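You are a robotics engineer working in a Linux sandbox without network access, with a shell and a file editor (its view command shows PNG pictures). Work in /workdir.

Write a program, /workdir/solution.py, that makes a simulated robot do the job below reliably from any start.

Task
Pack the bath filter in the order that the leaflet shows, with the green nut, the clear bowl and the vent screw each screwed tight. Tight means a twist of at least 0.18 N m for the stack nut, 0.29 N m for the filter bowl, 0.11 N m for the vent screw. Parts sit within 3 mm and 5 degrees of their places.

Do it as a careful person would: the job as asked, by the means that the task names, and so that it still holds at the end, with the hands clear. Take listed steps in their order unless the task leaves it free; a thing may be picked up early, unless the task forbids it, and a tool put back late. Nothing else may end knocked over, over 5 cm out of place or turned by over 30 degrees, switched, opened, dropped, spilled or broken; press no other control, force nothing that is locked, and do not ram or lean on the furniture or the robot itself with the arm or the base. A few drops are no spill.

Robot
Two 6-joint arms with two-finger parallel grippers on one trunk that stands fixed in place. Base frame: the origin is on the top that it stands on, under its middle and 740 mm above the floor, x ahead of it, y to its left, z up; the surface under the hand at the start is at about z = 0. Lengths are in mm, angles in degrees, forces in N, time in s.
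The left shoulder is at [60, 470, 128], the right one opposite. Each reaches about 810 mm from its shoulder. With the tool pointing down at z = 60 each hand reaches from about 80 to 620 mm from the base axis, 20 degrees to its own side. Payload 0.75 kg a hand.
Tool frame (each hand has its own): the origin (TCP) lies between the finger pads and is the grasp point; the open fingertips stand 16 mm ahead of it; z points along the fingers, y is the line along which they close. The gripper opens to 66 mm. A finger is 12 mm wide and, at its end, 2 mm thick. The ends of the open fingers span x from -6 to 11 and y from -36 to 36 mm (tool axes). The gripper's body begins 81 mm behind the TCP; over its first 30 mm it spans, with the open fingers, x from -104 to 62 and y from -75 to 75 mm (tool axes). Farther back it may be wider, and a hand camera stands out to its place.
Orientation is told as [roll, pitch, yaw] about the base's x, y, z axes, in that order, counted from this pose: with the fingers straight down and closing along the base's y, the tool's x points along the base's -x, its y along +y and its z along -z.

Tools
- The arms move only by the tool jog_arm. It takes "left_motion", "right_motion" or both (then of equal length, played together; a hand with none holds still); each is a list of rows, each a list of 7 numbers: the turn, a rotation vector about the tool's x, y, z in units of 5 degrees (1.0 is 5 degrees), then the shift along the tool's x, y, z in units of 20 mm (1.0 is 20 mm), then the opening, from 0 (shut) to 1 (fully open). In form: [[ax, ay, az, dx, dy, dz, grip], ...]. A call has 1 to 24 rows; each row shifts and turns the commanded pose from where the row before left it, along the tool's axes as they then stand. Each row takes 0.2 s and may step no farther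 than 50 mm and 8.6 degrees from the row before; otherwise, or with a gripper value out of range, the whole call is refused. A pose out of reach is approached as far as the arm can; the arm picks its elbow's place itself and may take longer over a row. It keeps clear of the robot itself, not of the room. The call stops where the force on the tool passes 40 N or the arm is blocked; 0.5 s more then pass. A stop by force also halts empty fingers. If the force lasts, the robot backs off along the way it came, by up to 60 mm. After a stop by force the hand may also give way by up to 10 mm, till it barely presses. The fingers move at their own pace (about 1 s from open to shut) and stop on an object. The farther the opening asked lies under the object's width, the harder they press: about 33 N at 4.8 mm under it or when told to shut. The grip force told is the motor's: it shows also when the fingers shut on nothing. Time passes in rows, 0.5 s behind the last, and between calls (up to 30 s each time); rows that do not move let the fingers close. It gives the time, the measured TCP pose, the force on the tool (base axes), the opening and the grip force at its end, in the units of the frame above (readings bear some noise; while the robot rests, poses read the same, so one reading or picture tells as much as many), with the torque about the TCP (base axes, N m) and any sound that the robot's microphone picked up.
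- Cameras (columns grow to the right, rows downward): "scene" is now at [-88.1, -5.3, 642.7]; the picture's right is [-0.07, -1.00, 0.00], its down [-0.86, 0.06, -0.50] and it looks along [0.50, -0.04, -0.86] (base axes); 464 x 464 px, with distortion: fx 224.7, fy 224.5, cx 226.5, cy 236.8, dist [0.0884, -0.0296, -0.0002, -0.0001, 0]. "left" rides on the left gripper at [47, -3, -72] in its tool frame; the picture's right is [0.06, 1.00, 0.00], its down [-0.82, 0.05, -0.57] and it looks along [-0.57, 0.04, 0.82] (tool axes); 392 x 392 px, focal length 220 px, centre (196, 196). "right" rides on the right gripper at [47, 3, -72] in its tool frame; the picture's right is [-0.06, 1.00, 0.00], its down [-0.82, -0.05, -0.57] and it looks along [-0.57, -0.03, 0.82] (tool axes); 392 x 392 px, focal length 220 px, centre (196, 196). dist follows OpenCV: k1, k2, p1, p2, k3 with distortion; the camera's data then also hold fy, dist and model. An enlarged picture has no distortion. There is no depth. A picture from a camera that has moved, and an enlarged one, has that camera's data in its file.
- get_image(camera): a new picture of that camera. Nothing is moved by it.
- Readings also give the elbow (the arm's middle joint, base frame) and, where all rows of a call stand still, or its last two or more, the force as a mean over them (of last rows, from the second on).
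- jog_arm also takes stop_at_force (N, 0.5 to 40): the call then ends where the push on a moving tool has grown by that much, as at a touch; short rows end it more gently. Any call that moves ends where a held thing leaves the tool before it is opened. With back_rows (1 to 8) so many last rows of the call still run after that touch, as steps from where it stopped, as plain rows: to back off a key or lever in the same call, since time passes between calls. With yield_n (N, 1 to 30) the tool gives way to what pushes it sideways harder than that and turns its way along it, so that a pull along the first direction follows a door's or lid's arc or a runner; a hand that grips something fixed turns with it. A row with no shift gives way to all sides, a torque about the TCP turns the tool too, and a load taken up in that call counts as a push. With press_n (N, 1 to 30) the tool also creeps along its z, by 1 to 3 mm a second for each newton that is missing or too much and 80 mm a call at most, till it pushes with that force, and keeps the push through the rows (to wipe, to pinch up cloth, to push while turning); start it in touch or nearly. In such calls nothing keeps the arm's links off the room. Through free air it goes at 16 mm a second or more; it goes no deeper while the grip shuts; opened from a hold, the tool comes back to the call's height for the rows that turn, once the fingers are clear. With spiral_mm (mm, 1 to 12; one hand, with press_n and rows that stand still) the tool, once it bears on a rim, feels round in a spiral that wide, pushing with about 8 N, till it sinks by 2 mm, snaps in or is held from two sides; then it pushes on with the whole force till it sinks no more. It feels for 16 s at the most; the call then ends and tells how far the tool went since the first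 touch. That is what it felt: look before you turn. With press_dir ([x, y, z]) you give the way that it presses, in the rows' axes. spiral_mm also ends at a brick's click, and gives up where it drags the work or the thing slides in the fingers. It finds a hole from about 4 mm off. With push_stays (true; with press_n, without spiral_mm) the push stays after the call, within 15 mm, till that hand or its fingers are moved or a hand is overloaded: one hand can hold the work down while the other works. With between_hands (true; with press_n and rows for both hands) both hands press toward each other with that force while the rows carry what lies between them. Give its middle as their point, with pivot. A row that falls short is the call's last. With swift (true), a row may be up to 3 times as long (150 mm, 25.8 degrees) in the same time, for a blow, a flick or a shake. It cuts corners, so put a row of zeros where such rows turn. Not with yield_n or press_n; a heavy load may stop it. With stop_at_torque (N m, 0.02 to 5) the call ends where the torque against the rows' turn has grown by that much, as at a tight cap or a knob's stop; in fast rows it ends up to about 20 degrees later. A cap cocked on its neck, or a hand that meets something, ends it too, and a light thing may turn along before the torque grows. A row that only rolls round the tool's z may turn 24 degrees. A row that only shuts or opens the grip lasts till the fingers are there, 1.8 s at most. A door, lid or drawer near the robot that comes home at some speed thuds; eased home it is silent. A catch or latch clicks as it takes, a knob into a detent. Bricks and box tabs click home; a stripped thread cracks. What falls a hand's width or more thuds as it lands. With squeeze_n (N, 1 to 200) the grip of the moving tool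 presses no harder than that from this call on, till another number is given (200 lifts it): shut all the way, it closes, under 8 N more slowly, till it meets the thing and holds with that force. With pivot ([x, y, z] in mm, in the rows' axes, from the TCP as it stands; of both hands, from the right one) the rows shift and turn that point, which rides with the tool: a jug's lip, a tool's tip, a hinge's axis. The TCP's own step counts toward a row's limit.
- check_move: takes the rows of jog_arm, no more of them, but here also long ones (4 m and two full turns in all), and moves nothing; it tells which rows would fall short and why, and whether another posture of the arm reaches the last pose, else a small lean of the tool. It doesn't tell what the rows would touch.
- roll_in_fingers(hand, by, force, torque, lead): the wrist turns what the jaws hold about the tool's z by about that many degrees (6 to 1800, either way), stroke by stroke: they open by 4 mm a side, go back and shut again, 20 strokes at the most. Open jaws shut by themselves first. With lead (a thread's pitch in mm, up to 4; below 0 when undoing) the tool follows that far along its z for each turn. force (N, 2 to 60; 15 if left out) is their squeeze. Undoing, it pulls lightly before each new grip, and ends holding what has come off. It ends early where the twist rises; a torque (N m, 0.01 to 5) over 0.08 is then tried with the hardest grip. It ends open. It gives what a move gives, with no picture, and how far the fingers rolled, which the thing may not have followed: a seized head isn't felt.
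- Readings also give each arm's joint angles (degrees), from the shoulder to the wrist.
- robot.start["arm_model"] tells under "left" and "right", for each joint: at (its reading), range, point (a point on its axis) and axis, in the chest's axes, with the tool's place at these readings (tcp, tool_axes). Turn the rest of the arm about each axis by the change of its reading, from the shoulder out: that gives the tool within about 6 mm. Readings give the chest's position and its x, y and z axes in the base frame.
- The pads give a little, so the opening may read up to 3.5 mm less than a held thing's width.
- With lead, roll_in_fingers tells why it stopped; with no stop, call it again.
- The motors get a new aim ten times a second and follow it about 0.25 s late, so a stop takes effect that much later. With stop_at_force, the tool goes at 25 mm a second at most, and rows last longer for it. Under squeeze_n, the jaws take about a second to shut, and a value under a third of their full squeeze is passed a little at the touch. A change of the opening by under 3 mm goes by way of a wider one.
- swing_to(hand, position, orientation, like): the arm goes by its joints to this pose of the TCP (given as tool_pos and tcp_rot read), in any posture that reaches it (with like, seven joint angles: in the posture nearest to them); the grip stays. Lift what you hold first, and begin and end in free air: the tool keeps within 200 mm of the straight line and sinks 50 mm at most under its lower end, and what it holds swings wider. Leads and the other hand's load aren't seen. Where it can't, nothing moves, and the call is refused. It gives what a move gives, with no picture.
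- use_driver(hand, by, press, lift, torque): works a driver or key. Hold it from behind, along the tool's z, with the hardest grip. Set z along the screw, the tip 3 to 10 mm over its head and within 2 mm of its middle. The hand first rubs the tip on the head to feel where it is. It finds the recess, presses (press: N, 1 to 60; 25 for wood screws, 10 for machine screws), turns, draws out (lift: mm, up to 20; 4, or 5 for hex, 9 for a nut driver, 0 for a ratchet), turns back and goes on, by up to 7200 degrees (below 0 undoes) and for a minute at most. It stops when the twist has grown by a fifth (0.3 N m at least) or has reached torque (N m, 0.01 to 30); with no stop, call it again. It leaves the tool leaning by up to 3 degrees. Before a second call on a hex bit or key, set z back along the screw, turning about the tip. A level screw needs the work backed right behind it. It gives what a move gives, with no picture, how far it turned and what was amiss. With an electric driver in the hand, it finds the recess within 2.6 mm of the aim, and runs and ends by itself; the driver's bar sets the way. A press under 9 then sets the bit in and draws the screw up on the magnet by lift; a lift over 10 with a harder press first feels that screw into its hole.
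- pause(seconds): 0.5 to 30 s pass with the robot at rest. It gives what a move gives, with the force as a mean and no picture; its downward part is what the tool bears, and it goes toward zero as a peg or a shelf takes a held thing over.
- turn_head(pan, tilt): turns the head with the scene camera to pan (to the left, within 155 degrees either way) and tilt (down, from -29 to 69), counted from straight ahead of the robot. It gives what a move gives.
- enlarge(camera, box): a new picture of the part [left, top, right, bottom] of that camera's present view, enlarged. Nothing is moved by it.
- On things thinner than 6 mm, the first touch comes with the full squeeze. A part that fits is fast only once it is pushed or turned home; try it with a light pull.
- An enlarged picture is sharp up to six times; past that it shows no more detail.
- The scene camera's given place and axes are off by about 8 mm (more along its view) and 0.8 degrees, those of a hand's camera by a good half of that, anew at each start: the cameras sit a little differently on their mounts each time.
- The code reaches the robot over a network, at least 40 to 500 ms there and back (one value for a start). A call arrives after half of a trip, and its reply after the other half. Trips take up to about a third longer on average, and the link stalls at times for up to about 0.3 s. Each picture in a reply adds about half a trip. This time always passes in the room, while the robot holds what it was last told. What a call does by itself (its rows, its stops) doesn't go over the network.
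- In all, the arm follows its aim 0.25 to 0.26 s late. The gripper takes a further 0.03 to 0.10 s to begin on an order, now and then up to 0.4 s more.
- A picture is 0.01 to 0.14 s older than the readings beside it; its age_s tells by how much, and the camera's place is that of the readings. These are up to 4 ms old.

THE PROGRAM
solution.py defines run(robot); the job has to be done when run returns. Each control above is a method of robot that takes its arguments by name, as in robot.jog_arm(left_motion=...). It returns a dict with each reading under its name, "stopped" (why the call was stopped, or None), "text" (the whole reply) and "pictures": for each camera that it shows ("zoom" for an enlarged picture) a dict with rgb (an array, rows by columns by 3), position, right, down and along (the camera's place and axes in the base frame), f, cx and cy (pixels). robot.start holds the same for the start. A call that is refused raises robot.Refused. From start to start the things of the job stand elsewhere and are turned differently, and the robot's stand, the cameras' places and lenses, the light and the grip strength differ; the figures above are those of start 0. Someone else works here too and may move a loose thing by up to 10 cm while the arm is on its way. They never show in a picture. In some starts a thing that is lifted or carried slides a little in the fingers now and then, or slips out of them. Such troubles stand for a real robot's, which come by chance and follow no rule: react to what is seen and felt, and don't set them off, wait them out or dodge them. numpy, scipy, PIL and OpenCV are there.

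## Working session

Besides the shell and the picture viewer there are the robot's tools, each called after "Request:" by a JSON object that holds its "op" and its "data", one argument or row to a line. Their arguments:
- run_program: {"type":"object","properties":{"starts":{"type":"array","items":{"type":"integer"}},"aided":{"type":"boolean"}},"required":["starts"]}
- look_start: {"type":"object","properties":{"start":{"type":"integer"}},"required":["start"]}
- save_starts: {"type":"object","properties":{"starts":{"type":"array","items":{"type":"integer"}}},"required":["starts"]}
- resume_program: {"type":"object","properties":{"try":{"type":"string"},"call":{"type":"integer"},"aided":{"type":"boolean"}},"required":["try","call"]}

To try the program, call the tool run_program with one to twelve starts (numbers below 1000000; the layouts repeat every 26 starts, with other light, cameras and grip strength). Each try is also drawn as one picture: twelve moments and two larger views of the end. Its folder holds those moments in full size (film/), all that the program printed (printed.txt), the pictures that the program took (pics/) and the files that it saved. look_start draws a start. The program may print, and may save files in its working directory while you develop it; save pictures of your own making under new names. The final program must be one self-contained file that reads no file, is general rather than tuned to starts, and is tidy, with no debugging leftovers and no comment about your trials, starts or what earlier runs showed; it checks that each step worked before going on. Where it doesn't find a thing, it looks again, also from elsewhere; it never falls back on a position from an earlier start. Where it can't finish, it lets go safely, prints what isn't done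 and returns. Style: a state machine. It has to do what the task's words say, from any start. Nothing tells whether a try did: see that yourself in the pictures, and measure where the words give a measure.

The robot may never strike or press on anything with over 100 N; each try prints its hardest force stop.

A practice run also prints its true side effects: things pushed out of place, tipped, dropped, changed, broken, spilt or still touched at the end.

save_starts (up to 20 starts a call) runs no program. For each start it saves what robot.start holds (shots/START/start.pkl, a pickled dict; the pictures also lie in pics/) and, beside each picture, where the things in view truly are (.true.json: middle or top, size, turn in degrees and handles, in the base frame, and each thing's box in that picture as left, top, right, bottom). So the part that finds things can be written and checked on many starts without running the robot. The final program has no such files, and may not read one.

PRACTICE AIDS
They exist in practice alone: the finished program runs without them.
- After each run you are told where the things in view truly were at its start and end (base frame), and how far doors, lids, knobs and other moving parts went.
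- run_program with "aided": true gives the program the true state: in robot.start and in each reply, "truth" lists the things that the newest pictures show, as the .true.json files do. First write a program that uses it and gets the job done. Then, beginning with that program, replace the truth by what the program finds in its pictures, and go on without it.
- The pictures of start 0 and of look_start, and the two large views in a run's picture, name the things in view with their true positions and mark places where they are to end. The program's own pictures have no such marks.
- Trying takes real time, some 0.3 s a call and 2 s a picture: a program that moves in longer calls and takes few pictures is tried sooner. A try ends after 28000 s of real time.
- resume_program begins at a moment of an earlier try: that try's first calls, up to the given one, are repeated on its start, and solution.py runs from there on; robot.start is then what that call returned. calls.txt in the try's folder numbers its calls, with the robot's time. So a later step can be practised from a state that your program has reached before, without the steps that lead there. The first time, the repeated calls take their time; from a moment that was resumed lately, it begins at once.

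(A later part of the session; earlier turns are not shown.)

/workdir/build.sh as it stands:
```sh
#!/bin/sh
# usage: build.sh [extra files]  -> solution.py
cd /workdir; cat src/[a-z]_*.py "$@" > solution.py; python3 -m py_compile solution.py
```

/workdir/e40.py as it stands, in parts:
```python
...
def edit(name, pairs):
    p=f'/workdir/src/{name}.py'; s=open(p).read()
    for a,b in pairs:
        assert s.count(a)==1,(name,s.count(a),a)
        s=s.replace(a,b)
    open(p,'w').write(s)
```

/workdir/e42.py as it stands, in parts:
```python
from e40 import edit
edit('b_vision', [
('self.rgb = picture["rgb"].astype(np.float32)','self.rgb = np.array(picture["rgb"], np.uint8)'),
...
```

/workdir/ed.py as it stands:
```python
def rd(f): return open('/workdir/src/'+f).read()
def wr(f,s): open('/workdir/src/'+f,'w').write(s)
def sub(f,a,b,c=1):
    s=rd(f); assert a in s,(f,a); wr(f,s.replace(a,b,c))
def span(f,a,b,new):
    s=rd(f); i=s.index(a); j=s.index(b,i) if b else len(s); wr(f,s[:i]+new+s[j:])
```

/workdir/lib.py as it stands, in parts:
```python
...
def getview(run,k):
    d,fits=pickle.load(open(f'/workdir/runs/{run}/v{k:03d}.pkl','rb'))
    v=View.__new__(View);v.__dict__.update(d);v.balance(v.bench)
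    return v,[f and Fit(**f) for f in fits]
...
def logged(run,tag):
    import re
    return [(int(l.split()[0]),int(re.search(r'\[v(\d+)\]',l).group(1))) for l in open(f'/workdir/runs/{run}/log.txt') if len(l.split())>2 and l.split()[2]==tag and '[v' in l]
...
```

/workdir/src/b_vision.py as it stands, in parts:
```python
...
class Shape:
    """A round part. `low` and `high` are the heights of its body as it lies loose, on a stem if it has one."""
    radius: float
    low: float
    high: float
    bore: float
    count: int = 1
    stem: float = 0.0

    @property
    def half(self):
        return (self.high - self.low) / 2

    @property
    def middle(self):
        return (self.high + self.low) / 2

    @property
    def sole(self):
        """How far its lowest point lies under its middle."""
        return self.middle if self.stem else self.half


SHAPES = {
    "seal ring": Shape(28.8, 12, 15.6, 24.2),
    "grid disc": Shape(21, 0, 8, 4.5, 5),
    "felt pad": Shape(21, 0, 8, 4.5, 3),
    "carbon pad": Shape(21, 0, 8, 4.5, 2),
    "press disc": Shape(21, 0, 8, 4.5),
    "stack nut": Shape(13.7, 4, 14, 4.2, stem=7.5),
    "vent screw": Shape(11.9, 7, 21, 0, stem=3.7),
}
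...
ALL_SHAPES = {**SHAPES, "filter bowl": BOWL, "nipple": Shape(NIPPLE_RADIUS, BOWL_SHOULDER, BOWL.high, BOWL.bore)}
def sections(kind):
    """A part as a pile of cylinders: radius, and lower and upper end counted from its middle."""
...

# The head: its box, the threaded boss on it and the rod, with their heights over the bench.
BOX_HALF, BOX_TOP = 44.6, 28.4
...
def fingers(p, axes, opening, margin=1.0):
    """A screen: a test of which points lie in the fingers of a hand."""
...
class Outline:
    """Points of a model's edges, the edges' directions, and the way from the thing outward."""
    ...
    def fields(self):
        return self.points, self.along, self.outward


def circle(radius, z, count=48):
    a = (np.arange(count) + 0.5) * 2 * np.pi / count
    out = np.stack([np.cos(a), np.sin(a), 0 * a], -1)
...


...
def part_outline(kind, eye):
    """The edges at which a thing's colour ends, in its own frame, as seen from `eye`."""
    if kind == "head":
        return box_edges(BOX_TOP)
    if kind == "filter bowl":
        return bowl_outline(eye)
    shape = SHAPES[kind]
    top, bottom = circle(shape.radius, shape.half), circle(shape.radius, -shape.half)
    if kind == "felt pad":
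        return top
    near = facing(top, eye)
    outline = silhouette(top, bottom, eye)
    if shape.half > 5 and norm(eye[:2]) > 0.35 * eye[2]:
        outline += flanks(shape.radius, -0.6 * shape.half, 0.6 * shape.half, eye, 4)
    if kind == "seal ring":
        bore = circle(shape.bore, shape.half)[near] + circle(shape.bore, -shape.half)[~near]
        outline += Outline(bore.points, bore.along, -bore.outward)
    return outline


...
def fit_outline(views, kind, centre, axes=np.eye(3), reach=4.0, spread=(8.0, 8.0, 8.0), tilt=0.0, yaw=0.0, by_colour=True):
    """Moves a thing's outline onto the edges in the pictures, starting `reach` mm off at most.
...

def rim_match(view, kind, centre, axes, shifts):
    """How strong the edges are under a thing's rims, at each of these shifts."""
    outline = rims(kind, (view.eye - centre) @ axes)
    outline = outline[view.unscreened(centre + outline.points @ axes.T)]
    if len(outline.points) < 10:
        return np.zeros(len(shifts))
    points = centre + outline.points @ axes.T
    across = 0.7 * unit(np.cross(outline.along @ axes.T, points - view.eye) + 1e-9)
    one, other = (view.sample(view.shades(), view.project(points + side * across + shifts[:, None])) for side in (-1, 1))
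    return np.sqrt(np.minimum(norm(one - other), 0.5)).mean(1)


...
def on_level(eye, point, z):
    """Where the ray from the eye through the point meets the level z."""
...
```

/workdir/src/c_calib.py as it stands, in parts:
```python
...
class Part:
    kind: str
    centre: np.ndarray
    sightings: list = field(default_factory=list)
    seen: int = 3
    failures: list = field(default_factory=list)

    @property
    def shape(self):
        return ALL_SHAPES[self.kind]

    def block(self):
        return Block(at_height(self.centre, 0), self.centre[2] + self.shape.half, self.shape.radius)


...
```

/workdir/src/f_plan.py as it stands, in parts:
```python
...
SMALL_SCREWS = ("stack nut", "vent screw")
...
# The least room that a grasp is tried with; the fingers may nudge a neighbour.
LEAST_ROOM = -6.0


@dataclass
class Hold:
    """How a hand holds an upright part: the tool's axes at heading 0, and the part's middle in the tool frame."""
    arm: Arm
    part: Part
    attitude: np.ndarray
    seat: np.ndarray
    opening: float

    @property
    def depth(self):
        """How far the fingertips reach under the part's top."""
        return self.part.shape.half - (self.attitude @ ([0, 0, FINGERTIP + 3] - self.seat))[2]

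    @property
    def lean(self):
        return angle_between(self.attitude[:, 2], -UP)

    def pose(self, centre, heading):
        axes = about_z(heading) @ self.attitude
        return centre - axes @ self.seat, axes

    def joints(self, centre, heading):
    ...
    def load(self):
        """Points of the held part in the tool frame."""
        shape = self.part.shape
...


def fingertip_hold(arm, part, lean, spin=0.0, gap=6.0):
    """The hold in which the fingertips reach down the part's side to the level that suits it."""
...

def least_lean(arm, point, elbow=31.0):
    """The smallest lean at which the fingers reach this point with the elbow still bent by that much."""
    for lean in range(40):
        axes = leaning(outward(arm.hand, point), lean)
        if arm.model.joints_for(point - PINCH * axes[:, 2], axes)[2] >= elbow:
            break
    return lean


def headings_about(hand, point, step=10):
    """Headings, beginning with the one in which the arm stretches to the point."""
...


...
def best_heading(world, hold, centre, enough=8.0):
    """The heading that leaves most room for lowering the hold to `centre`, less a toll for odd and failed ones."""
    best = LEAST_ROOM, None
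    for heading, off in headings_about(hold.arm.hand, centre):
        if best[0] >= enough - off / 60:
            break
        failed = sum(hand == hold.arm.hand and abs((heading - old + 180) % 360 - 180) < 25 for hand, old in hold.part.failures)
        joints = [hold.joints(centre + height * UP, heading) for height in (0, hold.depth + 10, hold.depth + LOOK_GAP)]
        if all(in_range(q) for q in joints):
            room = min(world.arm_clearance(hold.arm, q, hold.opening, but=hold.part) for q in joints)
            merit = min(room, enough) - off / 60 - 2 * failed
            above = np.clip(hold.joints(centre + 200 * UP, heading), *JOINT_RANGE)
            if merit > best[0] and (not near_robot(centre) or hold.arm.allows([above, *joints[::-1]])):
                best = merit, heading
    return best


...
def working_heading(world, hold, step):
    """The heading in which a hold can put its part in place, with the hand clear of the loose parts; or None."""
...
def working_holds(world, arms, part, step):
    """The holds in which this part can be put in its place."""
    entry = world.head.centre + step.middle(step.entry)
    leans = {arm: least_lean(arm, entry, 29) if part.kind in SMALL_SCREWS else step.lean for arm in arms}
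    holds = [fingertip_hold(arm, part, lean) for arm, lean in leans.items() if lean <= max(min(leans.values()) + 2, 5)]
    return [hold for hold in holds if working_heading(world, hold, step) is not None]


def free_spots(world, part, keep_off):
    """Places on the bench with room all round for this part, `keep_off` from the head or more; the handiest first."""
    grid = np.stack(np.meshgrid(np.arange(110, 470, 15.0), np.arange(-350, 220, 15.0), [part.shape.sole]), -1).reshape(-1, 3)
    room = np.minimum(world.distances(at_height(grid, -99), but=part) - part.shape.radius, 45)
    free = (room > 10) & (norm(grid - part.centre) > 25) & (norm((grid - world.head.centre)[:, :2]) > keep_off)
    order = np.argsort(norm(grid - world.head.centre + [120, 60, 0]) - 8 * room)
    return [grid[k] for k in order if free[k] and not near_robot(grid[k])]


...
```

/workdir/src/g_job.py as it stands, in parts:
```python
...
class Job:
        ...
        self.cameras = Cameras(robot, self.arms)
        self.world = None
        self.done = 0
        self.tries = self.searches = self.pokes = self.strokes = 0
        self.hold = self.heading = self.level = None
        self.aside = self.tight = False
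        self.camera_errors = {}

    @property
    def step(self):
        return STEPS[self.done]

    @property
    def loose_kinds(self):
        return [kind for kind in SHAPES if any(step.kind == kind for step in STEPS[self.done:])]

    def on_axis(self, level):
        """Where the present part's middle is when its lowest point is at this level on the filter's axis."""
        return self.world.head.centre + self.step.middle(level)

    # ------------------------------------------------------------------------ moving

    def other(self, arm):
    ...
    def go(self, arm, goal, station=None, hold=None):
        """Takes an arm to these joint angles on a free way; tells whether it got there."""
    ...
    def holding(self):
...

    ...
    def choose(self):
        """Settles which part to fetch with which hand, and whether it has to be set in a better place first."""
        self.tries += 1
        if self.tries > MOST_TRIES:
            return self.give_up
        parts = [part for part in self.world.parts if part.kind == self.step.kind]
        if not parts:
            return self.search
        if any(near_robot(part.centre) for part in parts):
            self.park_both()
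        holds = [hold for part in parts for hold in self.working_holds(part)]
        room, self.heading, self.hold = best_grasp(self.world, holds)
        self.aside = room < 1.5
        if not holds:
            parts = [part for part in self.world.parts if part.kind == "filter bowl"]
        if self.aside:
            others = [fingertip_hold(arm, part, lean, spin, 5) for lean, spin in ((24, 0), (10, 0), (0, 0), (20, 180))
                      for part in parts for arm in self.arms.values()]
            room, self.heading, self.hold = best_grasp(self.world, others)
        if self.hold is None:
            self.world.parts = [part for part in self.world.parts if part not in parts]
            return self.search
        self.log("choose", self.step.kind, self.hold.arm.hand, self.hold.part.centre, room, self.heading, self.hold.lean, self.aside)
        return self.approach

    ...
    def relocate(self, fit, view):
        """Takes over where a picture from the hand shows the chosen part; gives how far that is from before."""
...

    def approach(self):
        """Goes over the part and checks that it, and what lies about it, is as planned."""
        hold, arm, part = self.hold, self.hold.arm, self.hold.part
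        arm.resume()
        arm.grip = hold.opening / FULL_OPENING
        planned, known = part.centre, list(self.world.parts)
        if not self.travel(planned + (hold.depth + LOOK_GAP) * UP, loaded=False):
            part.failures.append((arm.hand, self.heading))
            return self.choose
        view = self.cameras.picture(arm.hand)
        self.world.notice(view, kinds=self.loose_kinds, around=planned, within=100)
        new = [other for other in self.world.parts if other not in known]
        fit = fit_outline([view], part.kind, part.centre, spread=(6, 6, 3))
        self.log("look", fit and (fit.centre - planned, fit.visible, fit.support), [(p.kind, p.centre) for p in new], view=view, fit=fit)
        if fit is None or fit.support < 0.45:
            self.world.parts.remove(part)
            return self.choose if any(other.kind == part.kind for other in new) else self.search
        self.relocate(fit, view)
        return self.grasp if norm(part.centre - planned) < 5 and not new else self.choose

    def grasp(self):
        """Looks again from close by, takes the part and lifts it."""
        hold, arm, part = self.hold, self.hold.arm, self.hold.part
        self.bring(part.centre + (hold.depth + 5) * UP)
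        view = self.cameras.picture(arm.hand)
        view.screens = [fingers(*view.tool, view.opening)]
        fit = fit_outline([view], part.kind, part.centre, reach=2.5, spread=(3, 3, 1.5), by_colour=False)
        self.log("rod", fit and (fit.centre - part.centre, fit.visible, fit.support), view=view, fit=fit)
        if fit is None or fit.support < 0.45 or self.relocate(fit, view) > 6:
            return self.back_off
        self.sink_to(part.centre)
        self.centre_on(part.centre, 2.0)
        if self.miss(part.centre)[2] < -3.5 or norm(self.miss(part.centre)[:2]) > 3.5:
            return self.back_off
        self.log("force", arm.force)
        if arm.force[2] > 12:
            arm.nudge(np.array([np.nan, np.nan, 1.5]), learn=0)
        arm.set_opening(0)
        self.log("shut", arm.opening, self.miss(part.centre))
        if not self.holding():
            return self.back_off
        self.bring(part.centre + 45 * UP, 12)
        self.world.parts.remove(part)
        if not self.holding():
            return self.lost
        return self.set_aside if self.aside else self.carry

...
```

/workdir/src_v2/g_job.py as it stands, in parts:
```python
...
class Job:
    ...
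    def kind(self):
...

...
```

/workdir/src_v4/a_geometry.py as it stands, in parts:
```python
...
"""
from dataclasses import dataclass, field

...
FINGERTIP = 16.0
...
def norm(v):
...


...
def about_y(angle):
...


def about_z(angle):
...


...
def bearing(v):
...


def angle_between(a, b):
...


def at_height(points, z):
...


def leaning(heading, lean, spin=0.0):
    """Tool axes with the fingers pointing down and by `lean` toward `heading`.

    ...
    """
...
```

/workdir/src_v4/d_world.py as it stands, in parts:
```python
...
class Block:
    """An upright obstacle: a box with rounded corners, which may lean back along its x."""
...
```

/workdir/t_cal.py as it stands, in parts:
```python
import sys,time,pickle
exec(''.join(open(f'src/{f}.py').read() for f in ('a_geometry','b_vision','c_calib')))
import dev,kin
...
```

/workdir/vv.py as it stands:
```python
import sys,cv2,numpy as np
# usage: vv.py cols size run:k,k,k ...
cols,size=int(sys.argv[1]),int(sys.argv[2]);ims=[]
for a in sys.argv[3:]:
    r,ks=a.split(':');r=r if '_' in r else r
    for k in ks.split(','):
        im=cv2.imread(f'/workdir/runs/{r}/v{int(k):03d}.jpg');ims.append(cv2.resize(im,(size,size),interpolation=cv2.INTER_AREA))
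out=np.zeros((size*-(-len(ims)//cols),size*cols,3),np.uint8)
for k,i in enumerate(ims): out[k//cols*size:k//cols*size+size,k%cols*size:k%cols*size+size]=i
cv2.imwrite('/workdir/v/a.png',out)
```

```bash
cd /workdir && python3 - <<'E'
import json,glob
for s in (17,43,69,95,1017):
    seen={}
    for f in glob.glob(f'shots/{s}/pics/*.true.json'):
        d=json.load(open(f))
        for t in (d if isinstance(d,list) else d.get('things',d)):
            if 'vent' in t['name'] or 'nut' in t['name']: seen[t['name']]=(t['centre'],t['tilt'],t['yaw'])
    print(s,seen)
E
cat lib.py | head -80; grep -n "" runs/041_start17/log.txt | sed -n '/choose vent/,$p' | head -40
```

```text
17 {'stack nut': ([182.0, -104.0, 7.0], 0, -26.0), 'vent screw': ([375.0, 91.0, 10.0], 38, -86.0)}
43 {'stack nut': ([182.0, -104.0, 7.0], 0, -26.0), 'vent screw': ([375.0, 91.0, 10.0], 38, -86.0)}
69 {'stack nut': ([182.0, -104.0, 7.0], 0, -26.0), 'vent screw': ([375.0, 91.0, 10.0], 38, -86.0)}
95 {'stack nut': ([182.0, -104.0, 7.0], 0, -26.0), 'vent screw': ([375.0, 91.0, 10.0], 38, -86.0)}
1017 {'stack nut': ([424.0, -39.0, 7.0], 0, -90.0), 'vent screw': ([94.0, 94.0, 11.0], 0, -25.0)}
import sys,time,pickle,glob,os
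os.environ['OMP_NUM_THREADS']='1';os.environ['OPENBLAS_NUM_THREADS']='1'
exec(compile(''.join(open(f).read() for f in sorted(glob.glob('/workdir/src/[a-z]_*.py'))),'/workdir/solution.py','exec'))
from PIL import Image
np.set_printoptions(suppress=True,linewidth=180,precision=2)
STARTS=[0,1,2,3,4,5,7,8,9,10,11,12]
class FakeRobot:
    def __init__(s,start): s.start=start
def getlog(s):
    L=pickle.load(open(sorted(glob.glob(f'/workdir/runs/01[3-5]_start{s}/log.pkl'))[0],'rb'))
    arms={h:Arm(FakeRobot(L['start']),h) for h in HANDS}
    models={'scene':SceneModel(),**{h:a.model for h,a in arms.items()}};last={}
    def mk(c,P,own=True):
        v=View(P,c,arms.get(c));models[c].place(v)
        if own:
            col=v.bench_colour();v.balance(col if col is not None else last[c].bench);last[c]=v
        else: v.balance(last[c].bench_colour_in(v))
        return v
    S=mk('scene',L['scene'])
    views=[mk(c,P,c!='scene') for c,P in L['views']];near=[(mk(c,P),mk(c,Z,False)) for c,P,Z in L['near']]
    return L,models,S,views,near
def draw(v,lines,K=3,c=None,half=None,gain=1.2):
    im=cv2.resize(np.clip(v.rgb*gain,0,255).astype(np.uint8),None,fx=K,fy=K,interpolation=cv2.INTER_CUBIC)
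    for L in lines:
        for u in np.clip(v.project(np.array(L,float)),-99,999)*K-.5: cv2.circle(im,tuple(np.int32(u*16)),12,(255,0,0),-1,cv2.LINE_AA,4)
    if c is not None:
        half=np.array(half)*np.ones(2,int);u=np.clip(v.project(np.array(c,float))*K,half,v.size*K-half).astype(int);im=im[u[1]-half[1]:u[1]+half[1],u[0]-half[0]:u[0]+half[0]]
    return im
def tile(ims,cols,path='/workdir/v/a.png'):
    h=max(i.shape[0] for i in ims);w=max(i.shape[1] for i in ims);out=np.zeros((h*-(-len(ims)//cols),w*cols,3),np.uint8)
    for k,i in enumerate(ims): out[k//cols*h:k//cols*h+i.shape[0],k%cols*w:k%cols*w+i.shape[1]]=i
    Image.fromarray(out).save(path)
def getcal(s):
    L,models,S,views,near=getlog(s)
    for k,v in pickle.load(open(f'/workdir/v/cal{s}.pkl','rb')).items(): models[k].values=v
    for v in [S]+views+[x for n in near for x in n]: models[v.camera].place(v)
    return L,models,S,views,near
def getview(run,k):
    d,fits=pickle.load(open(f'/workdir/runs/{run}/v{k:03d}.pkl','rb'))
    v=View.__new__(View);v.__dict__.update(d);v.balance(v.bench)
    return v,[f and Fit(**f) for f in fits]
class _U(pickle.Unpickler):
    def persistent_load(s,k):
        if k=='robot': return None
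        return globals()[k[6:]]
U=_U
def getstate(run,name,n=None):
    fs=sorted(glob.glob(f'/workdir/runs/{run}/s*_{name}.pkl'))
    return [_U(open(f,'rb')).load() for f in fs]
def logged(run,tag):
    import re
    return [(int(l.split()[0]),int(re.search(r'\[v(\d+)\]',l).group(1))) for l in open(f'/workdir/runs/{run}/log.txt') if len(l.split())>2 and l.split()[2]==tag and '[v' in l]
def scatter(x,y,flag,title='',size=380):
    im=np.full((size,size,3),255,np.uint8);x=np.array(x,float);y=np.array(y,float)
    u=30+(x-x.min())/np.ptp(x)*(size-45);v=size-25-(y-y.min())/np.ptp(y)*(size-50)
    for a,b,f in zip(u,v,flag): cv2.circle(im,(int(a),int(b)),2,(220,0,0) if f else (0,160,0),-1)
    for t in np.linspace(0,1,5):
        cv2.putText(im,'%.3g'%(x.min()+t*np.ptp(x)),(int(15+t*(size-50)),size-5),0,.35,(0,0,0));cv2.putText(im,'%.3g'%(y.min()+t*np.ptp(y)),(0,int(size-25-t*(size-50))),0,.35,(0,0,0))
    cv2.putText(im,title,(60,14),0,.45,(0,0,200));return im
def measures(run):
    """(job, own, side, centre, axes) for each logged measure."""
    import re
    L=open(f'/workdir/runs/{run}/log.txt').read().split('\n');out=[]
    for i,l in enumerate(L):
        if '== align' in l and i+5<len(L):
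            ks=[int(re.search(r'\[v(\d+)\]',x).group(1)) for x in L[i+1:i+7] if ' rod [v' in x]
            if len(ks)<2: continue
            job=_U(open(f'/workdir/runs/{run}/s{int(l.split()[0]):04d}_align.pkl','rb')).load()[0]
            vs=[getview(run,k)[0] for k in ks[:2]]
            for v in vs:
                ax=v.axes;job.cameras.models[v.camera].place(v);v.axes=ax
            p,axes=vs[0].tool
            stack=[c for c in job.world.fitted if c[0]==21]
            for v in vs: v.screens=[fingers(p,axes,vs[0].opening),solid([(BOSS_RADIUS-2,0,BOSS_TOP-2),*stack[-1:]],job.world.head.centre)]
            out.append((job,vs[0],vs[1],p+axes@job.hold.seat,axes@job.hold.attitude.T,ks))
    return out
def rimpts(v,f):
    o=rims(f.kind,(v.eye-f.centre)@f.axes);P=f.centre+o.points@f.axes.T;return P[v.unscreened(P)]
551: 712 1160.4 choose vent screw right [373.79  90.84  14.  ] 8.00 60.77 24.00 True
552: 712 1160.4 == approach 14
553: 716    0.0 look ([  9.2   10.43 -12.74], 1.00, 0.38) () [v80]
554: 716    0.0 == search 14
555: 725    0.0 search () [v81]
556: 725    0.0 == choose 14
557: 725    0.0 == search 14
558: 771 1263.5 search ((vent, [379.  95.])) [v82]
559: 771 1263.5 == choose 14
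560: 771 1263.5 choose vent screw right [379.05  94.57  14.  ] 8.00 60.53 24.00 True
561: 771 1263.5 == approach 14
562: 774    0.0 look ([  3.06   6.01 -12.09], 1.00, 0.32) () [v83]
563: 774    0.0 == search 14
564: 822 1363.6 search ((vent, [379.  95.])) [v84]
565: 822 1363.6 == choose 14
566: 822 1363.6 choose vent screw right [378.8   94.61  14.  ] 8.00 60.55 24.00 True
567: 822 1363.6 == approach 14
568: 825    0.0 look ([  3.26   5.21 -11.97], 1.00, 0.25) () [v85]
569: 825    0.0 == search 14
570: 872 1462.0 search ((vent, [379.  94.])) [v86]
571: 872 1462.0 == choose 14
572: 872 1462.0 choose vent screw right [379.    94.34  14.  ] 8.00 60.52 24.00 True
573: 872 1462.0 == approach 14
574: 875    0.0 look ([  3.25   5.91 -11.94], 1.00, 0.29) () [v87]
575: 875    0.0 == search 14
576: 922 1560.5 search ((vent, [379.  95.])) [v88]
577: 922 1560.5 == choose 14
578: 922 1560.5 choose vent screw right [378.79  94.5   14.  ] 8.00 60.55 24.00 True
579: 922 1560.5 == approach 14
580: 925    0.0 look ([  3.91   6.44 -13.16], 1.00, 0.36) () [v89]
581: 925    0.0 == search 14
582: 925    0.0 == give_up 14
```

```bash
cd /workdir && cp -r src src_v5 && cat e40.py | head -12 && cat > t19.py <<'E'
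from lib import *
import re
def part_outline(kind, eye, old=part_outline):
    if eye[2] >= 0 or kind not in SHAPES: return old(kind, eye)
    o = old(kind, eye * [1, 1, -1]); return Outline(*(f * [1, 1, -1] for f in o.fields()))
import lib; lib.part_outline = part_outline
def height(kind, tilt):
    c, s = np.cos(np.radians(tilt)), np.sin(np.radians(tilt))
    return max(r * s - z * c for r, *ends in sections(kind) for z in ends)
def scores(view, kind, spot):
    view.screens = [fingers(*view.tool, view.opening)]
    out = []
    for tilt in ((0, 38, 90, 180) if kind == 'vent screw' else (0, 90, 180)):
        for toward in range(0, 360, 15) if tilt % 180 else [0]:
            axes = about_z(toward) @ about_y(tilt)
            f = fit_outline([view], kind, on_level(view.eye, spot, height(kind, tilt)), axes, spread=(6, 6, 3))
            g = f and fit_outline([view], kind, f.centre, axes, 1.5, (1, 1, 1), by_colour=False)
            out.append((round(f.support, 2) if f else 0, round(g.support, 2) if g else 0, tilt, toward, round(f.centre[2] - height(kind, tilt), 1) if f else 0))
    return out
if __name__ == '__main__':
  for run in sorted(glob.glob('runs/04[01]_*')):
    run = run[5:]
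    if not os.path.exists(f'runs/{run}/log.txt'): continue
    for n, k in logged(run, 'look'):
        d, fits = pickle.load(open(f'/workdir/runs/{run}/v{k:03d}.pkl', 'rb'))
        if fits[0] and fits[0]['kind'] in SMALL_SCREWS:
            v, (f,) = getview(run, k)
            t = time.time(); s = scores(v, f.kind, f.centre)
            best = sorted(s, key=lambda x: -x[0] - x[1])
            print(run, k, f.kind[:4], 'up', tuple(map(float, s[0][:2])), float(s[0][4]), '|', *[' '.join(map(str, b)) + ';' for b in [b for b in best if b[2]][:2]], '%.1fs' % (time.time() - t))
E
python3 t19.py
```

```text
from ed import *
import re
def edit(name, pairs):
    p=f'/workdir/src/{name}.py'; s=open(p).read()
    for a,b in pairs:
        assert s.count(a)==1,(name,s.count(a),a)
        s=s.replace(a,b)
    open(p,'w').write(s)
040_start1 69 stac up (1.0, 0.86) -1.3 | 1.0 0.55 180 0 2.6; 0.29 0.43 90 0 -4.2; 0.4s
040_start1 81 vent up (0.98, 0.83) -7.7 | 0.98 0.54 180 0 -0.9; 0.85 0.56 38 150 -5.6; 0.8s
040_start10 66 stac up (0.94, 0.82) -0.7 | 0.94 0.61 180 0 3.2; 0.5 0.53 90 300 -4.3; 0.4s
040_start10 68 stac up (0.96, 0.68) -0.6 | 0.96 0.57 180 0 3.3; 0.38 0.51 90 60 -3.7; 0.4s
040_start10 80 vent up (0.98, 0.86) -4.8 | 0.98 0.66 180 0 2.1; 0.65 0.51 38 255 4.6; 0.8s
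040_start10 82 vent up (0.94, 0.72) -4.6 | 0.94 0.59 180 0 2.2; 0.73 0.49 38 225 -4.3; 0.8s
040_start13 74 stac up (0.98, 0.77) -1.8 | 0.98 0.59 180 0 2.1; 0.29 0.55 90 0 -4.3; 0.4s
040_start13 86 vent up (0.98, 0.86) -5.1 | 0.98 0.68 180 0 1.9; 0.69 0.72 38 240 4.9; 1.0s
040_start13 88 vent up (0.96, 0.85) -4.5 | 0.98 0.67 180 0 2.3; 0.69 0.55 38 240 -2.5; 1.0s
040_start15 64 stac up (1.0, 0.94) -0.8 | 1.0 0.6 180 0 3.1; 0.33 0.39 90 30 -3.4; 0.4s
040_start15 76 vent up (1.0, 1.0) -5.0 | 1.0 0.76 180 0 1.7; 0.86 0.46 38 60 -16.4; 0.8s
040_start15 78 vent up (0.9, 0.77) -4.7 | 0.9 0.58 180 0 1.9; 0.79 0.56 38 180 -13.5; 0.8s
040_start16 68 stac up (0.92, 0.84) -1.4 | 0.94 0.66 180 0 2.4; 0.33 0.56 90 15 -5.3; 0.4s
040_start16 80 vent up (1.0, 0.98) -3.5 | 1.0 0.74 180 0 3.1; 0.82 0.5 38 225 -14.8; 0.8s
040_start16 82 vent up (0.98, 0.89) -6.0 | 0.98 0.75 180 0 0.9; 0.79 0.55 38 195 -4.8; 0.9s
040_start17 71 stac up (1.0, 0.92) -1.0 | 1.0 0.59 180 0 3.0; 0.38 0.4 90 255 -4.4; 0.4s
040_start6 66 stac up (0.94, 0.93) 0.4 | 0.94 0.57 180 0 4.3; 0.4 0.39 90 0 -3.3; 0.4s
040_start6 78 vent up (0.98, 0.86) -5.2 | 0.98 0.71 180 0 1.7; 0.71 0.6 38 240 0.7; 0.8s
040_start7 64 stac up (0.96, 0.88) -1.2 | 0.96 0.63 180 0 2.8; 0.52 0.56 90 240 -6.0; 0.4s
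040_start7 66 stac up (1.0, 0.94) -0.8 | 0.96 0.73 180 0 3.1; 0.33 0.44 90 225 -4.1; 0.4s
040_start7 78 vent up (0.95, 0.93) -4.9 | 0.95 0.71 180 0 2.0; 0.71 0.62 38 90 -11.3; 0.9s
040_start9 64 stac up (0.94, 0.78) -3.1 | 0.98 0.58 180 0 0.8; 0.58 0.48 90 240 -3.9; 0.5s
040_start9 66 stac up (1.0, 0.94) -2.0 | 1.0 0.57 180 0 1.9; 0.29 0.44 90 15 -3.6; 0.5s
040_start9 78 vent up (0.98, 0.88) -7.2 | 1.0 0.72 180 0 -0.4; 0.66 0.65 90 240 -2.4; 0.9s
040_start9 80 vent up (0.88, 0.79) -6.9 | 0.89 0.57 180 0 -0.2; 0.68 0.67 38 285 -11.1; 0.8s
041_start12 66 stac up (0.98, 0.86) -1.1 | 0.98 0.59 180 0 2.8; 0.31 0.47 90 345 -3.8; 0.5s
041_start12 78 vent up (0.98, 0.86) -4.7 | 0.98 0.71 180 0 2.1; 0.75 0.57 38 255 -1.2; 0.8s
041_start17 66 stac up (1.0, 0.85) -0.9 | 1.0 0.58 180 0 3.0; 0.33 0.41 90 270 -3.7; 0.4s
041_start17 80 vent up (0.32, 0.22) -12.7 | 0.91 0.8 38 105 -5.4; 0.52 0.63 38 270 -11.0; 0.8s
041_start17 83 vent up (0.36, 0.24) -12.1 | 0.89 0.8 38 105 -5.4; 0.59 0.6 38 300 -12.9; 0.8s
041_start17 85 vent up (0.27, 0.2) -11.7 | 0.88 0.76 38 105 -5.8; 0.61 0.58 38 315 -13.0; 0.8s
041_start17 87 vent up (0.18, 0.23) -11.3 | 0.89 0.84 38 105 -5.7; 0.54 0.62 38 270 -10.5; 0.8s
041_start17 89 vent up (0.38, 0.18) -13.2 | 0.88 0.81 38 105 -5.6; 0.55 0.61 38 270 -9.9; 0.8s
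041_start18 66 stac up (0.96, 0.77) -2.2 | 0.98 0.56 180 0 1.8; 0.5 0.51 90 135 -5.2; 0.4s
041_start18 68 stac up (1.0, 0.94) -0.6 | 1.0 0.63 180 0 3.3; 0.35 0.44 90 90 -3.9; 0.5s
041_start18 80 vent up (0.98, 0.89) -6.0 | 0.98 0.74 180 0 0.7; 0.75 0.55 38 210 -4.3; 0.9s
041_start19 64 stac up (0.96, 0.85) -2.5 | 0.98 0.66 180 0 1.5; 0.4 0.54 90 45 -5.9; 0.5s
041_start19 76 vent up (0.96, 0.82) -5.4 | 0.96 0.71 180 0 1.5; 0.71 0.57 38 240 -2.7; 0.8s
041_start19 77 vent up (0.93, 0.85) -5.1 | 0.93 0.7 180 0 1.8; 0.69 0.57 38 255 -3.2; 0.8s
041_start20 69 stac up (0.96, 0.82) -0.6 | 0.96 0.56 180 0 3.4; 0.48 0.39 90 210 -4.7; 0.4s
041_start20 71 stac up (1.0, 0.9) -0.9 | 1.0 0.5 180 0 3.0; 0.31 0.41 90 210 -3.3; 0.4s
041_start20 85 vent up (0.96, 0.84) -5.3 | 0.96 0.63 180 0 1.4; 0.73 0.6 38 240 -4.2; 0.8s
041_start21 63 stac up (0.88, 0.81) -2.2 | 0.92 0.52 180 0 1.7; 0.29 0.49 90 75 -5.6; 0.4s
041_start21 75 vent up (0.92, 0.84) -5.5 | 0.94 0.67 180 0 1.3; 0.82 0.57 38 285 -15.1; 0.8s
041_start23 64 stac up (1.0, 0.76) -0.6 | 1.0 0.58 180 0 3.3; 0.33 0.43 90 210 -3.5; 0.6s
041_start23 76 vent up (0.96, 0.82) -5.0 | 0.98 0.69 180 0 1.8; 0.69 0.64 38 210 2.8; 0.9s
041_start24 62 stac up (1.0, 0.82) -1.5 | 1.0 0.52 180 0 2.4; 0.31 0.4 90 270 -4.5; 0.5s
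041_start24 74 vent up (0.91, 0.83) -5.7 | 0.91 0.7 180 0 1.0; 0.75 0.55 38 240 -4.6; 0.8s
041_start25 64 stac up (1.0, 0.93) -1.2 | 1.0 0.6 180 0 2.8; 0.42 0.39 90 105 -5.9; 0.5s
041_start25 66 stac up (1.0, 0.94) -0.9 | 1.0 0.57 180 0 3.0; 0.33 0.41 90 225 -3.7; 0.5s
041_start25 80 vent up (0.96, 0.86) -4.6 | 0.96 0.69 180 0 2.2; 0.77 0.57 38 255 -1.3; 0.8s
041_start4 68 stac up (0.94, 0.92) -2.1 | 0.94 0.65 180 0 1.7; 0.38 0.44 90 60 -4.7; 0.4s
041_start4 80 vent up (0.98, 0.83) -7.4 | 0.98 0.62 180 0 -0.6; 0.77 0.57 38 195 -3.3; 0.8s
```

```bash
cd /workdir && cat > e43.py <<'E'
from e40 import edit
edit('b_vision', [
('''    """A round part. `low` and `high` are the heights of its body as it lies loose, on a stem if it has one."""''',
 '''    """A round part. `low` and `high` are the heights of its body as it stands loose, on a stem if it has one."""'''),
('''    stem: float = 0.0

''', '''    stem: float = 0.0
    tumbles: tuple = ()  # the other tilts at which it can rest

'''),
('Shape(13.7, 4, 14, 4.2, stem=7.5)', 'Shape(13.7, 4, 14, 4.2, stem=7.5, tumbles=(90, 180))'),
('Shape(11.9, 7, 21, 0, stem=3.7)', 'Shape(11.9, 7, 21, 0, stem=3.7, tumbles=(38, 90, 180))'),
('''# The head: its box,''', '''def resting_height(kind, tilt):
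    """How high a part's middle is when it touches the bench at this tilt."""
    c, s = np.cos(np.radians(tilt)), np.sin(np.radians(tilt))
    return max(radius * s - end * c for radius, *ends in sections(kind) for end in ends)


# The head: its box,'''),
('''    top, bottom = circle(shape.radius, shape.half), circle(shape.radius, -shape.half)
''', '''    top, bottom = (circle(shape.radius, side * np.copysign(shape.half, eye[2])) for side in (1, -1))
'''),
('''def rim_match(view''', '''def fit_lying(view, kind, centre):
    """Finds a part near `centre` in the attitude, of those in which it can rest, that fits the picture best."""
    options = []
    for tilt in (0, *ALL_SHAPES[kind].tumbles):
        for toward in range(0, 360, 10) if tilt % 180 else [0]:
            axes = about_z(toward) @ about_y(tilt)
            fit = fit_outline([view], kind, on_level(view.eye, centre, resting_height(kind, tilt)), axes, spread=(6, 6, 3))
            close = fit and fit_outline([view], kind, fit.centre, axes, 1.5, (1, 1, 1), by_colour=False)
            if close:
                options.append((fit.support + close.support + 0.05 * (tilt == 0), fit))
    return max(options, key=lambda option: option[0], default=(0, None))[1]


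def rim_match(view'''),
])
edit('c_calib', [
('''    failures: list = field(default_factory=list)
''', '''    failures: list = field(default_factory=list)
    tilt: int = 0
    toward: float = 0.0  # the heading in which its top is tilted
'''),
('''    def block(self):
        return Block(at_height(self.centre, 0), self.centre[2] + self.shape.half, self.shape.radius)
''', '''    @property
    def axes(self):
        return about_z(self.toward) @ about_y(self.tilt)

    def block(self):
        return Block(at_height(self.centre, 0), self.centre[2] + self.shape.half, self.shape.radius)
'''),
])
edit('f_plan', [
('''LEAST_ROOM = -6.0
''', '''LEAST_ROOM = -6.0
# How far the hand swings a tumbled part up at one go.
MOST_SWING = 70
'''),
('''    opening: float

    @property
    def depth(self):
        """How far the fingertips reach under the part's top."""
        return self.part.shape.half - (self''', '''    opening: float
    swing: float = 0.0  # about its y, toward the upright, for a tumbled part

    @property
    def depth(self):
        """How far the fingertips reach under the part's top."""
        top = self.part.shape.half + 6 * bool(self.swing)
        return top - (self'''),
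('''    def pose(self, centre, heading):
''', '''    def swung(self):
        """The hold after it has swung its part up."""
        return replace(self, attitude=about_y(-self.swing) @ self.attitude, swing=0.0)

    def pose(self, centre, heading):
'''),
('''def least_lean(arm''', '''def swinging_holds(arm, part, lean):
    """The two holds that pinch a tumbled part across its tilt, and have this lean once they have swung it up."""
    seat = np.array([1, 0, max(10, FINGERTIP + 5 - part.centre[2])])
    swings = [side * min(part.tilt, MOST_SWING) for side in (1, -1)]
    return [Hold(arm, part, leaning(0, lean - swing), seat, 2 * part.shape.radius + 16, swing) for swing in swings]


def least_lean(arm'''),
('''    best = LEAST_ROOM, None
    for heading, off in headings_about(hold.arm.hand, centre):
''', '''    best = LEAST_ROOM, None
    bound = hold.swing and hold.part.tilt < 180
    for heading, off in [(hold.part.toward + 180 * (hold.swing < 0), 0)] if bound else headings_about(hold.arm.hand, centre):
'''),
('''    holds = [fingertip_hold(arm, part, lean) for arm, lean in leans.items() if lean <= max(min(leans.values()) + 2, 5)]
    return [hold for hold in holds if working_heading(world, hold, step) is not None]
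''', '''    holds = [hold for arm, lean in leans.items() if lean <= max(min(leans.values()) + 2, 5)
             for hold in (swinging_holds(arm, part, lean) if part.tilt else [fingertip_hold(arm, part, lean)])]
    return [hold for hold in holds if working_heading(world, hold.swung(), step) is not None]


def moving_holds(arm, part):
    """The holds in which this part can be set down elsewhere."""
    if part.tilt:
        return [hold for lean in (35, 20, 0, -20, -35) for hold in swinging_holds(arm, part, lean) if hold.lean < 50]
    return [fingertip_hold(arm, part, lean, spin, 5) for lean, spin in ((24, 0), (10, 0), (0, 0), (20, 180))]
'''),
('''[part.shape.sole]), -1).reshape(-1, 3)
''', '''[height]), -1).reshape(-1, 3)
'''),
('''    grid = np.stack(np.meshgrid(np.arange(110, 470''', '''    height = resting_height(part.kind, part.tilt)
    grid = np.stack(np.meshgrid(np.arange(110, 470'''),
])
edit('a_geometry', [('import dataclass, field', 'import dataclass, field, replace')])
edit('g_job', [
('''        self.aside = room < 1.5
''', '''        self.aside = room < 1.5 or self.hold.part.tilt > MOST_SWING
'''),
('''            others = [fingertip_hold(arm, part, lean, spin, 5) for lean, spin in ((24, 0), (10, 0), (0, 0), (20, 180))
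                      for part in parts for arm in self.arms.values()]
''', '''            others = [hold for part in parts for arm in self.arms.values() for hold in moving_holds(arm, part)]
'''),
('''        fit = fit_outline([view], part.kind, part.centre, spread=(6, 6, 3))
        self.log("look", fit and (fit.centre - planned, fit.visible, fit.support),''',
 '''        view.screens = [fingers(*view.tool, view.opening)]
        fit = fit_lying(view, part.kind, part.centre) if part.shape.tumbles else \\
            fit_outline([view], part.kind, part.centre, spread=(6, 6, 3))
        self.log("look", fit and (fit.centre - planned, fit.visible, fit.support, fit.tilt, bearing(fit.axes[:, 1]) - 90),'''),
('''        self.relocate(fit, view)
        return self.grasp if norm(part.centre - planned) < 5 and not new else self.choose
''', '''        turned = angle_between(fit.axes[:, 2], part.axes[:, 2]) > 15
        if part.shape.tumbles:
            part.rest(round(fit.tilt), bearing(fit.axes[:, 1]) - 90)
        self.relocate(fit, view)
        return self.choose if norm(part.centre - planned) > 5 or turned or new else self.grasp
'''),
('''fit_outline([view], part.kind, part.centre, reach=2.5, spread=(3, 3, 1.5), by_colour=False)''',
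 '''fit_outline([view], part.kind, part.centre, part.axes, 2.5, (3, 3, 1.5), by_colour=False)'''),
('''        if not self.holding():
            return self.lost
        return self.set_aside if self.aside''', '''        if not self.holding():
            return self.lost
        if hold.swing:
            part.rest(part.tilt - abs(hold.swing), part.toward)
            self.hold = hold.swung()
        return self.set_aside if self.aside'''),
])
edit('c_calib', [('''    def block(self):
''', '''    def rest(self, tilt, toward):
        self.tilt, self.toward = tilt, toward
        self.centre = at_height(self.centre, resting_height(self.kind, tilt))

    def block(self):
''')])
E
python3 e43.py && cat > x3.py <<'E'

RESUME='/workdir/runs/041_start17/s0712_choose.pkl'; STATE=None
E
./build.sh devrun.py x3.py; ls runs/041_start17/s07*
```

```text
runs/041_start17/s0701_tighten.pkl
runs/041_start17/s0703_release.pkl
runs/041_start17/s0707_inspect.pkl
runs/041_start17/s0712_approach.pkl
runs/041_start17/s0712_choose.pkl
runs/041_start17/s0716_search.pkl
runs/041_start17/s0725_choose.pkl
runs/041_start17/s0725_search.pkl
runs/041_start17/s0771_approach.pkl
runs/041_start17/s0771_choose.pkl
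runs/041_start17/s0774_search.pkl
```

Request:
{"op": "resume_program", "data": {
  "try": "041_start17",
  "call": 712
}}

```text
start 17: the program ran to its end; ended at 1463 s after 127 calls; force stops 1, the hardest at 47 N; side effects: none; picture: runs/043_start17/film.png
truly, at the start (base frame, mm): seal ring middle [475.0, 100.0, 14.0], turned -90.0 degrees; grid disc middle [308.0, 60.0, 4.0], turned 58.0 degrees; felt pad middle [116.0, -197.0, 4.0], turned 31.0 degrees; grid disc middle [549.0, 213.0, 4.0], turned -136.0 degrees; carbon pad middle [132.0, -277.0, 4.0], turned -165.0 degrees; grid disc middle [169.0, 162.0, 4.0], turned 161.0 degrees; felt pad middle [285.0, -178.0, 4.0], turned -149.0 degrees; grid disc middle [382.0, 151.0, 4.0], turned 155.0 degrees; carbon pad middle [426.0, -358.0, 4.0], turned -98.0 degrees; grid disc middle [380.0, 62.0, 4.0], turned 84.0 degrees; felt pad middle [118.0, -47.0, 4.0], turned 141.0 degrees; press disc middle [467.0, -133.0, 4.0], turned -82.0 degrees; stack nut middle [182.0, -104.0, 7.0], turned -26.0 degrees; filter bowl middle [475.0, 18.0, 65.0], turned 174.0 degrees; vent screw middle [375.0, 91.0, 10.0], turned -86.0 degrees; trial strip middle [299.0, 292.0, 14.0], turned -93.0 degrees
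truly, at the end (base frame, mm): seal ring middle [365.0, -51.0, 32.0], turned -69.0 degrees; grid disc middle [365.0, -50.0, 48.0], turned 46.0 degrees; felt pad middle [365.0, -50.0, 88.0], turned 57.0 degrees; grid disc middle [365.0, -50.0, 96.0], turned -167.0 degrees; carbon pad middle [365.0, -50.0, 104.0], turned 121.0 degrees; grid disc middle [365.0, -51.0, 64.0], turned 135.0 degrees; felt pad middle [365.0, -50.0, 120.0], turned -155.0 degrees; grid disc middle [365.0, -50.0, 80.0], turned 144.0 degrees; carbon pad middle [365.0, -50.0, 72.0], turned -59.0 degrees; grid disc middle [365.0, -50.0, 112.0], turned 100.0 degrees; felt pad middle [365.0, -50.0, 56.0], turned 115.0 degrees; press disc middle [365.0, -50.0, 128.0], turned -62.0 degrees; stack nut middle [365.0, -50.0, 139.0], turned 144.0 degrees; filter bowl middle [365.0, -50.0, 99.0], turned 115.0 degrees; vent screw middle [365.0, -50.0, 168.0], turned -177.0 degrees; trial rack middle [355.0, 530.0, 70.0], turned -90.0 degrees
The filter is packed, and its nut, bowl and vent screw are tight.
ended at step 15 peak MB 121 cpu 7
```

```bash
cd /workdir && cut -c1-170 runs/043_start17/log.txt | head -60; python3 vv.py 4 340 043_start17:1,2,3,4
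```

```text
 712 1160.4 == choose 14
 712 1160.4 choose vent screw right [373.79  90.84  14.  ] 8.00 60.77 24.00 True
 712 1160.4 == approach 14
 716    0.0 look ([ 5.77  5.96 -5.38], 1.00, 0.82, 38.00, -260.00) () [v1]
 716    0.0 == choose 14
 716    0.0 choose vent screw left [377.32  93.54  13.31] 4.80 -80.00 38.00 True
 716    0.0 == approach 14
 720    0.0 look ([ 2.64 -2.88 -4.09], 1.00, 0.94, 38.00, -260.00) () [v2]
 720    0.0 == grasp 14
 722    0.0 rod ([ 0.66 -2.34 -2.21], 1.00, 0.86) [v3]
 723 1186.4   sink [0.27 0.86 0.6 ]
 723 1186.4   centre [0.27 0.86 0.6 ]
 723 1186.4 force [ 1.6 -0.8  5.1]
 724 1187.7 shut 22.30 [ 1.45 -0.4   1.16]
 725 1189.1 == set_aside 14
 725 1189.1 aside [245.  -5.  14.] -68.72
 729 1198.3   sink [ 0.66  0.44 -0.06]
 732 1201.7 == choose 14
 732 1201.7 choose vent screw right [244.35  -4.55  14.  ] 8.00 68.39 0.00 False
 732 1201.7 == approach 14
 736    0.0 look ([ 1.01 -0.4  -5.75], 1.00, 0.98, 0.00, 0.00) () [v4]
 736    0.0 == grasp 14
 738    0.0 rod ([ 0.9   1.9  -4.18], 1.00, 0.86) [v5]
 739 1216.2   sink [ 0.5  -0.23  0.89]
 739 1216.2   centre [ 0.5  -0.23  0.89]
 739 1216.2 force [1.3 2.5 4.6]
 740 1217.2 shut 22.30 [0.79 0.77 3.7 ]
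 741 1218.8 == carry 14
 742 1223.1 == align 14
 747    0.0   error right [ 0.27 -0.24 -0.39]
 747    0.0   error left [-0.57 -0.32 -0.26]
 747    0.0 rod [v6]
 747    0.0 rod [v7]
 747    0.0 held 22.30 ([ 1.96 -0.31  1.  ], 3.42, 0.50, 0.45)
 747    0.0 == insert 14
 748 1229.3   sink [-0.23 -0.39 -0.2 ]
 748 1229.3   centre [-0.23 -0.39 -0.2 ]
 749 1231.0 entered [1.17 0.16 4.25]
 749 1231.0 == start_thread 14
 751 1237.3 started 149.91 4.98 [-0.22 -1.58  4.98] True 0.07
 751 1237.3 == screw 14
 758 1252.9   regrip [ 0.52  0.43 -0.52] [  54.56   35.02   45.66   -0.91   98.57 -149.78]
 761 1262.9 stroke 162.16 149.90 0.08 22.30 [  0.08  -0.62 186.7 ]
 761 1262.9 == screw 14
 768 1279.2   regrip [ 0.07 -0.33 -4.34] [  54.55   35.02   45.12   -0.88   98.75 -150.09]
 769 1280.4   regrip [ 0.48 -0.21 -2.85] [  54.6    35.     45.45   -0.93   98.58 -149.74]
 770 1281.7   regrip [ 0.01 -1.02  1.84] [  54.55   35.1    46.19   -0.78   97.78 -149.86]
 773 1292.2 stroke 161.12 149.98 0.03 22.30 [  0.29   0.77 183.7 ]
 773 1292.2 == screw 14
 780 1307.8   regrip [ 0.12 -0.39 -0.4 ] [  54.54   35.13   45.89   -0.82   98.18 -149.98]
 785 1329.0 stroke 160.08 149.97 0.08 22.30 [  0.28   0.09 184.51]
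 785 1329.0 == screw 14
 792 1344.9   regrip [ 0.42 -0.2   0.15] [  54.55   34.94   46.53   -0.82   97.72 -150.16]
 797 1365.6 stroke 159.04 149.68 0.04 22.30 [ -0.02  -0.12 182.9 ]
 797 1365.6 == screw 14
 804 1381.3   regrip [ 0.3  -0.51 -0.08] [  54.58   34.9    46.76   -0.87   97.45 -150.24]
 809 1402.9 stroke 158.00 149.41 0.02 22.30 [  0.08   0.09 182.32]
 809 1402.9 == screw 14
 816 1418.5   regrip [ 0.21 -0.58  1.37] [  54.59   34.99   47.09   -0.91   97.17 -149.92]
 820 STOP jog_arm stopped in row 15 (right hand): the torque grew by the amount asked; the commanded pose is now the measured one
```

View /workdir/v/a.png

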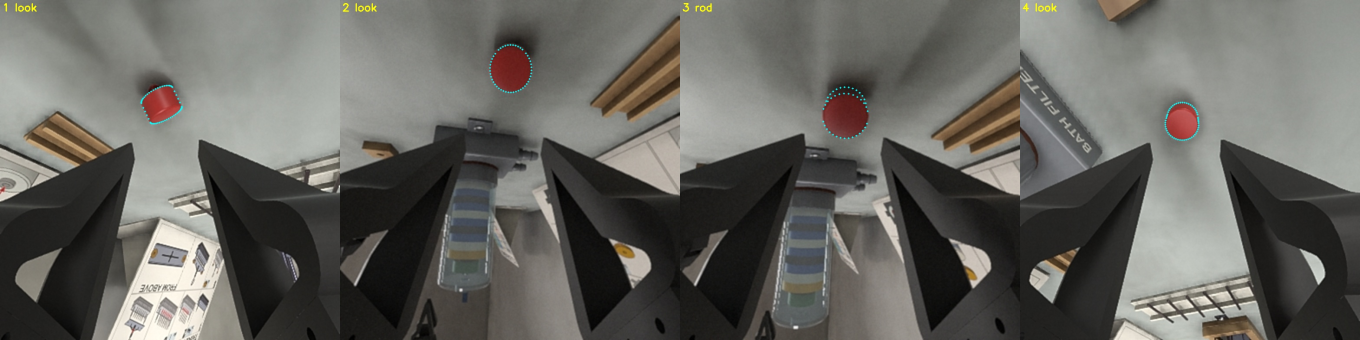

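```bash
cd /workdir && ./build.sh devrun.py && cat dig.py
```

```text
import sys,re,glob
from collections import Counter
for run in sys.argv[1:]:
  for d in sorted(glob.glob(f'/workdir/runs/{run}*'),key=lambda d:int(d.split('start')[1])):
    L=open(d+'/log.txt').read().split('\n');out=[];st='';step=0;cnt=Counter();tw={};pl={}
    for i,l in enumerate(L):
        w=l.split()
        if len(w)<3: continue
        if w[2]=='==':
            st,step=w[3],int(w[4]);cnt[st,step]+=1
            if st in('back_off','lost','search','set_aside','give_up') or (st in('align','inspect','survey') and cnt[st,step]>1): out.append(f'{st}{step}@{w[0]}')
        elif w[1]=='STOP' and 'torque' not in l: out.append(f'STOP[{st}{step}@{w[0]}:{"F" if "force on" in l else "push" if "push" in l else l[20:70]}]')
        elif w[1]=='ODD': out.append(f'ODD[{st}{step}@{w[0]}]')
        elif w[1]=='SOUND': out.append(f'SOUND[{st}{step}@{w[0]} {l[12:60]}]')
        elif w[2]=='twist': tw.setdefault(step,[]).append(w[4])
        elif w[2]=='placed' and '(' in l:
            v=re.findall(r'-?\d+\.?\d*',l.split('placed')[1]); pl[step]=(float(v[2]),float(v[5]))
        elif w[2]=='held':
            v=re.findall(r'-?\d+\.?\d*',l.split('held')[1])
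            if len(v)<7 or float(v[4])>5 or float(v[6])<0.5: out.append(f'held{step}@{w[0]}={v[1:]}')
    print(d.split('/')[-1],' '.join(out));print('    tw',{k:' '.join(v[-5:]) for k,v in tw.items()},'placed',{k:v for k,v in pl.items() if k in(0,12,13,14) or abs(v[0])>2 or v[1]<0.55})
```

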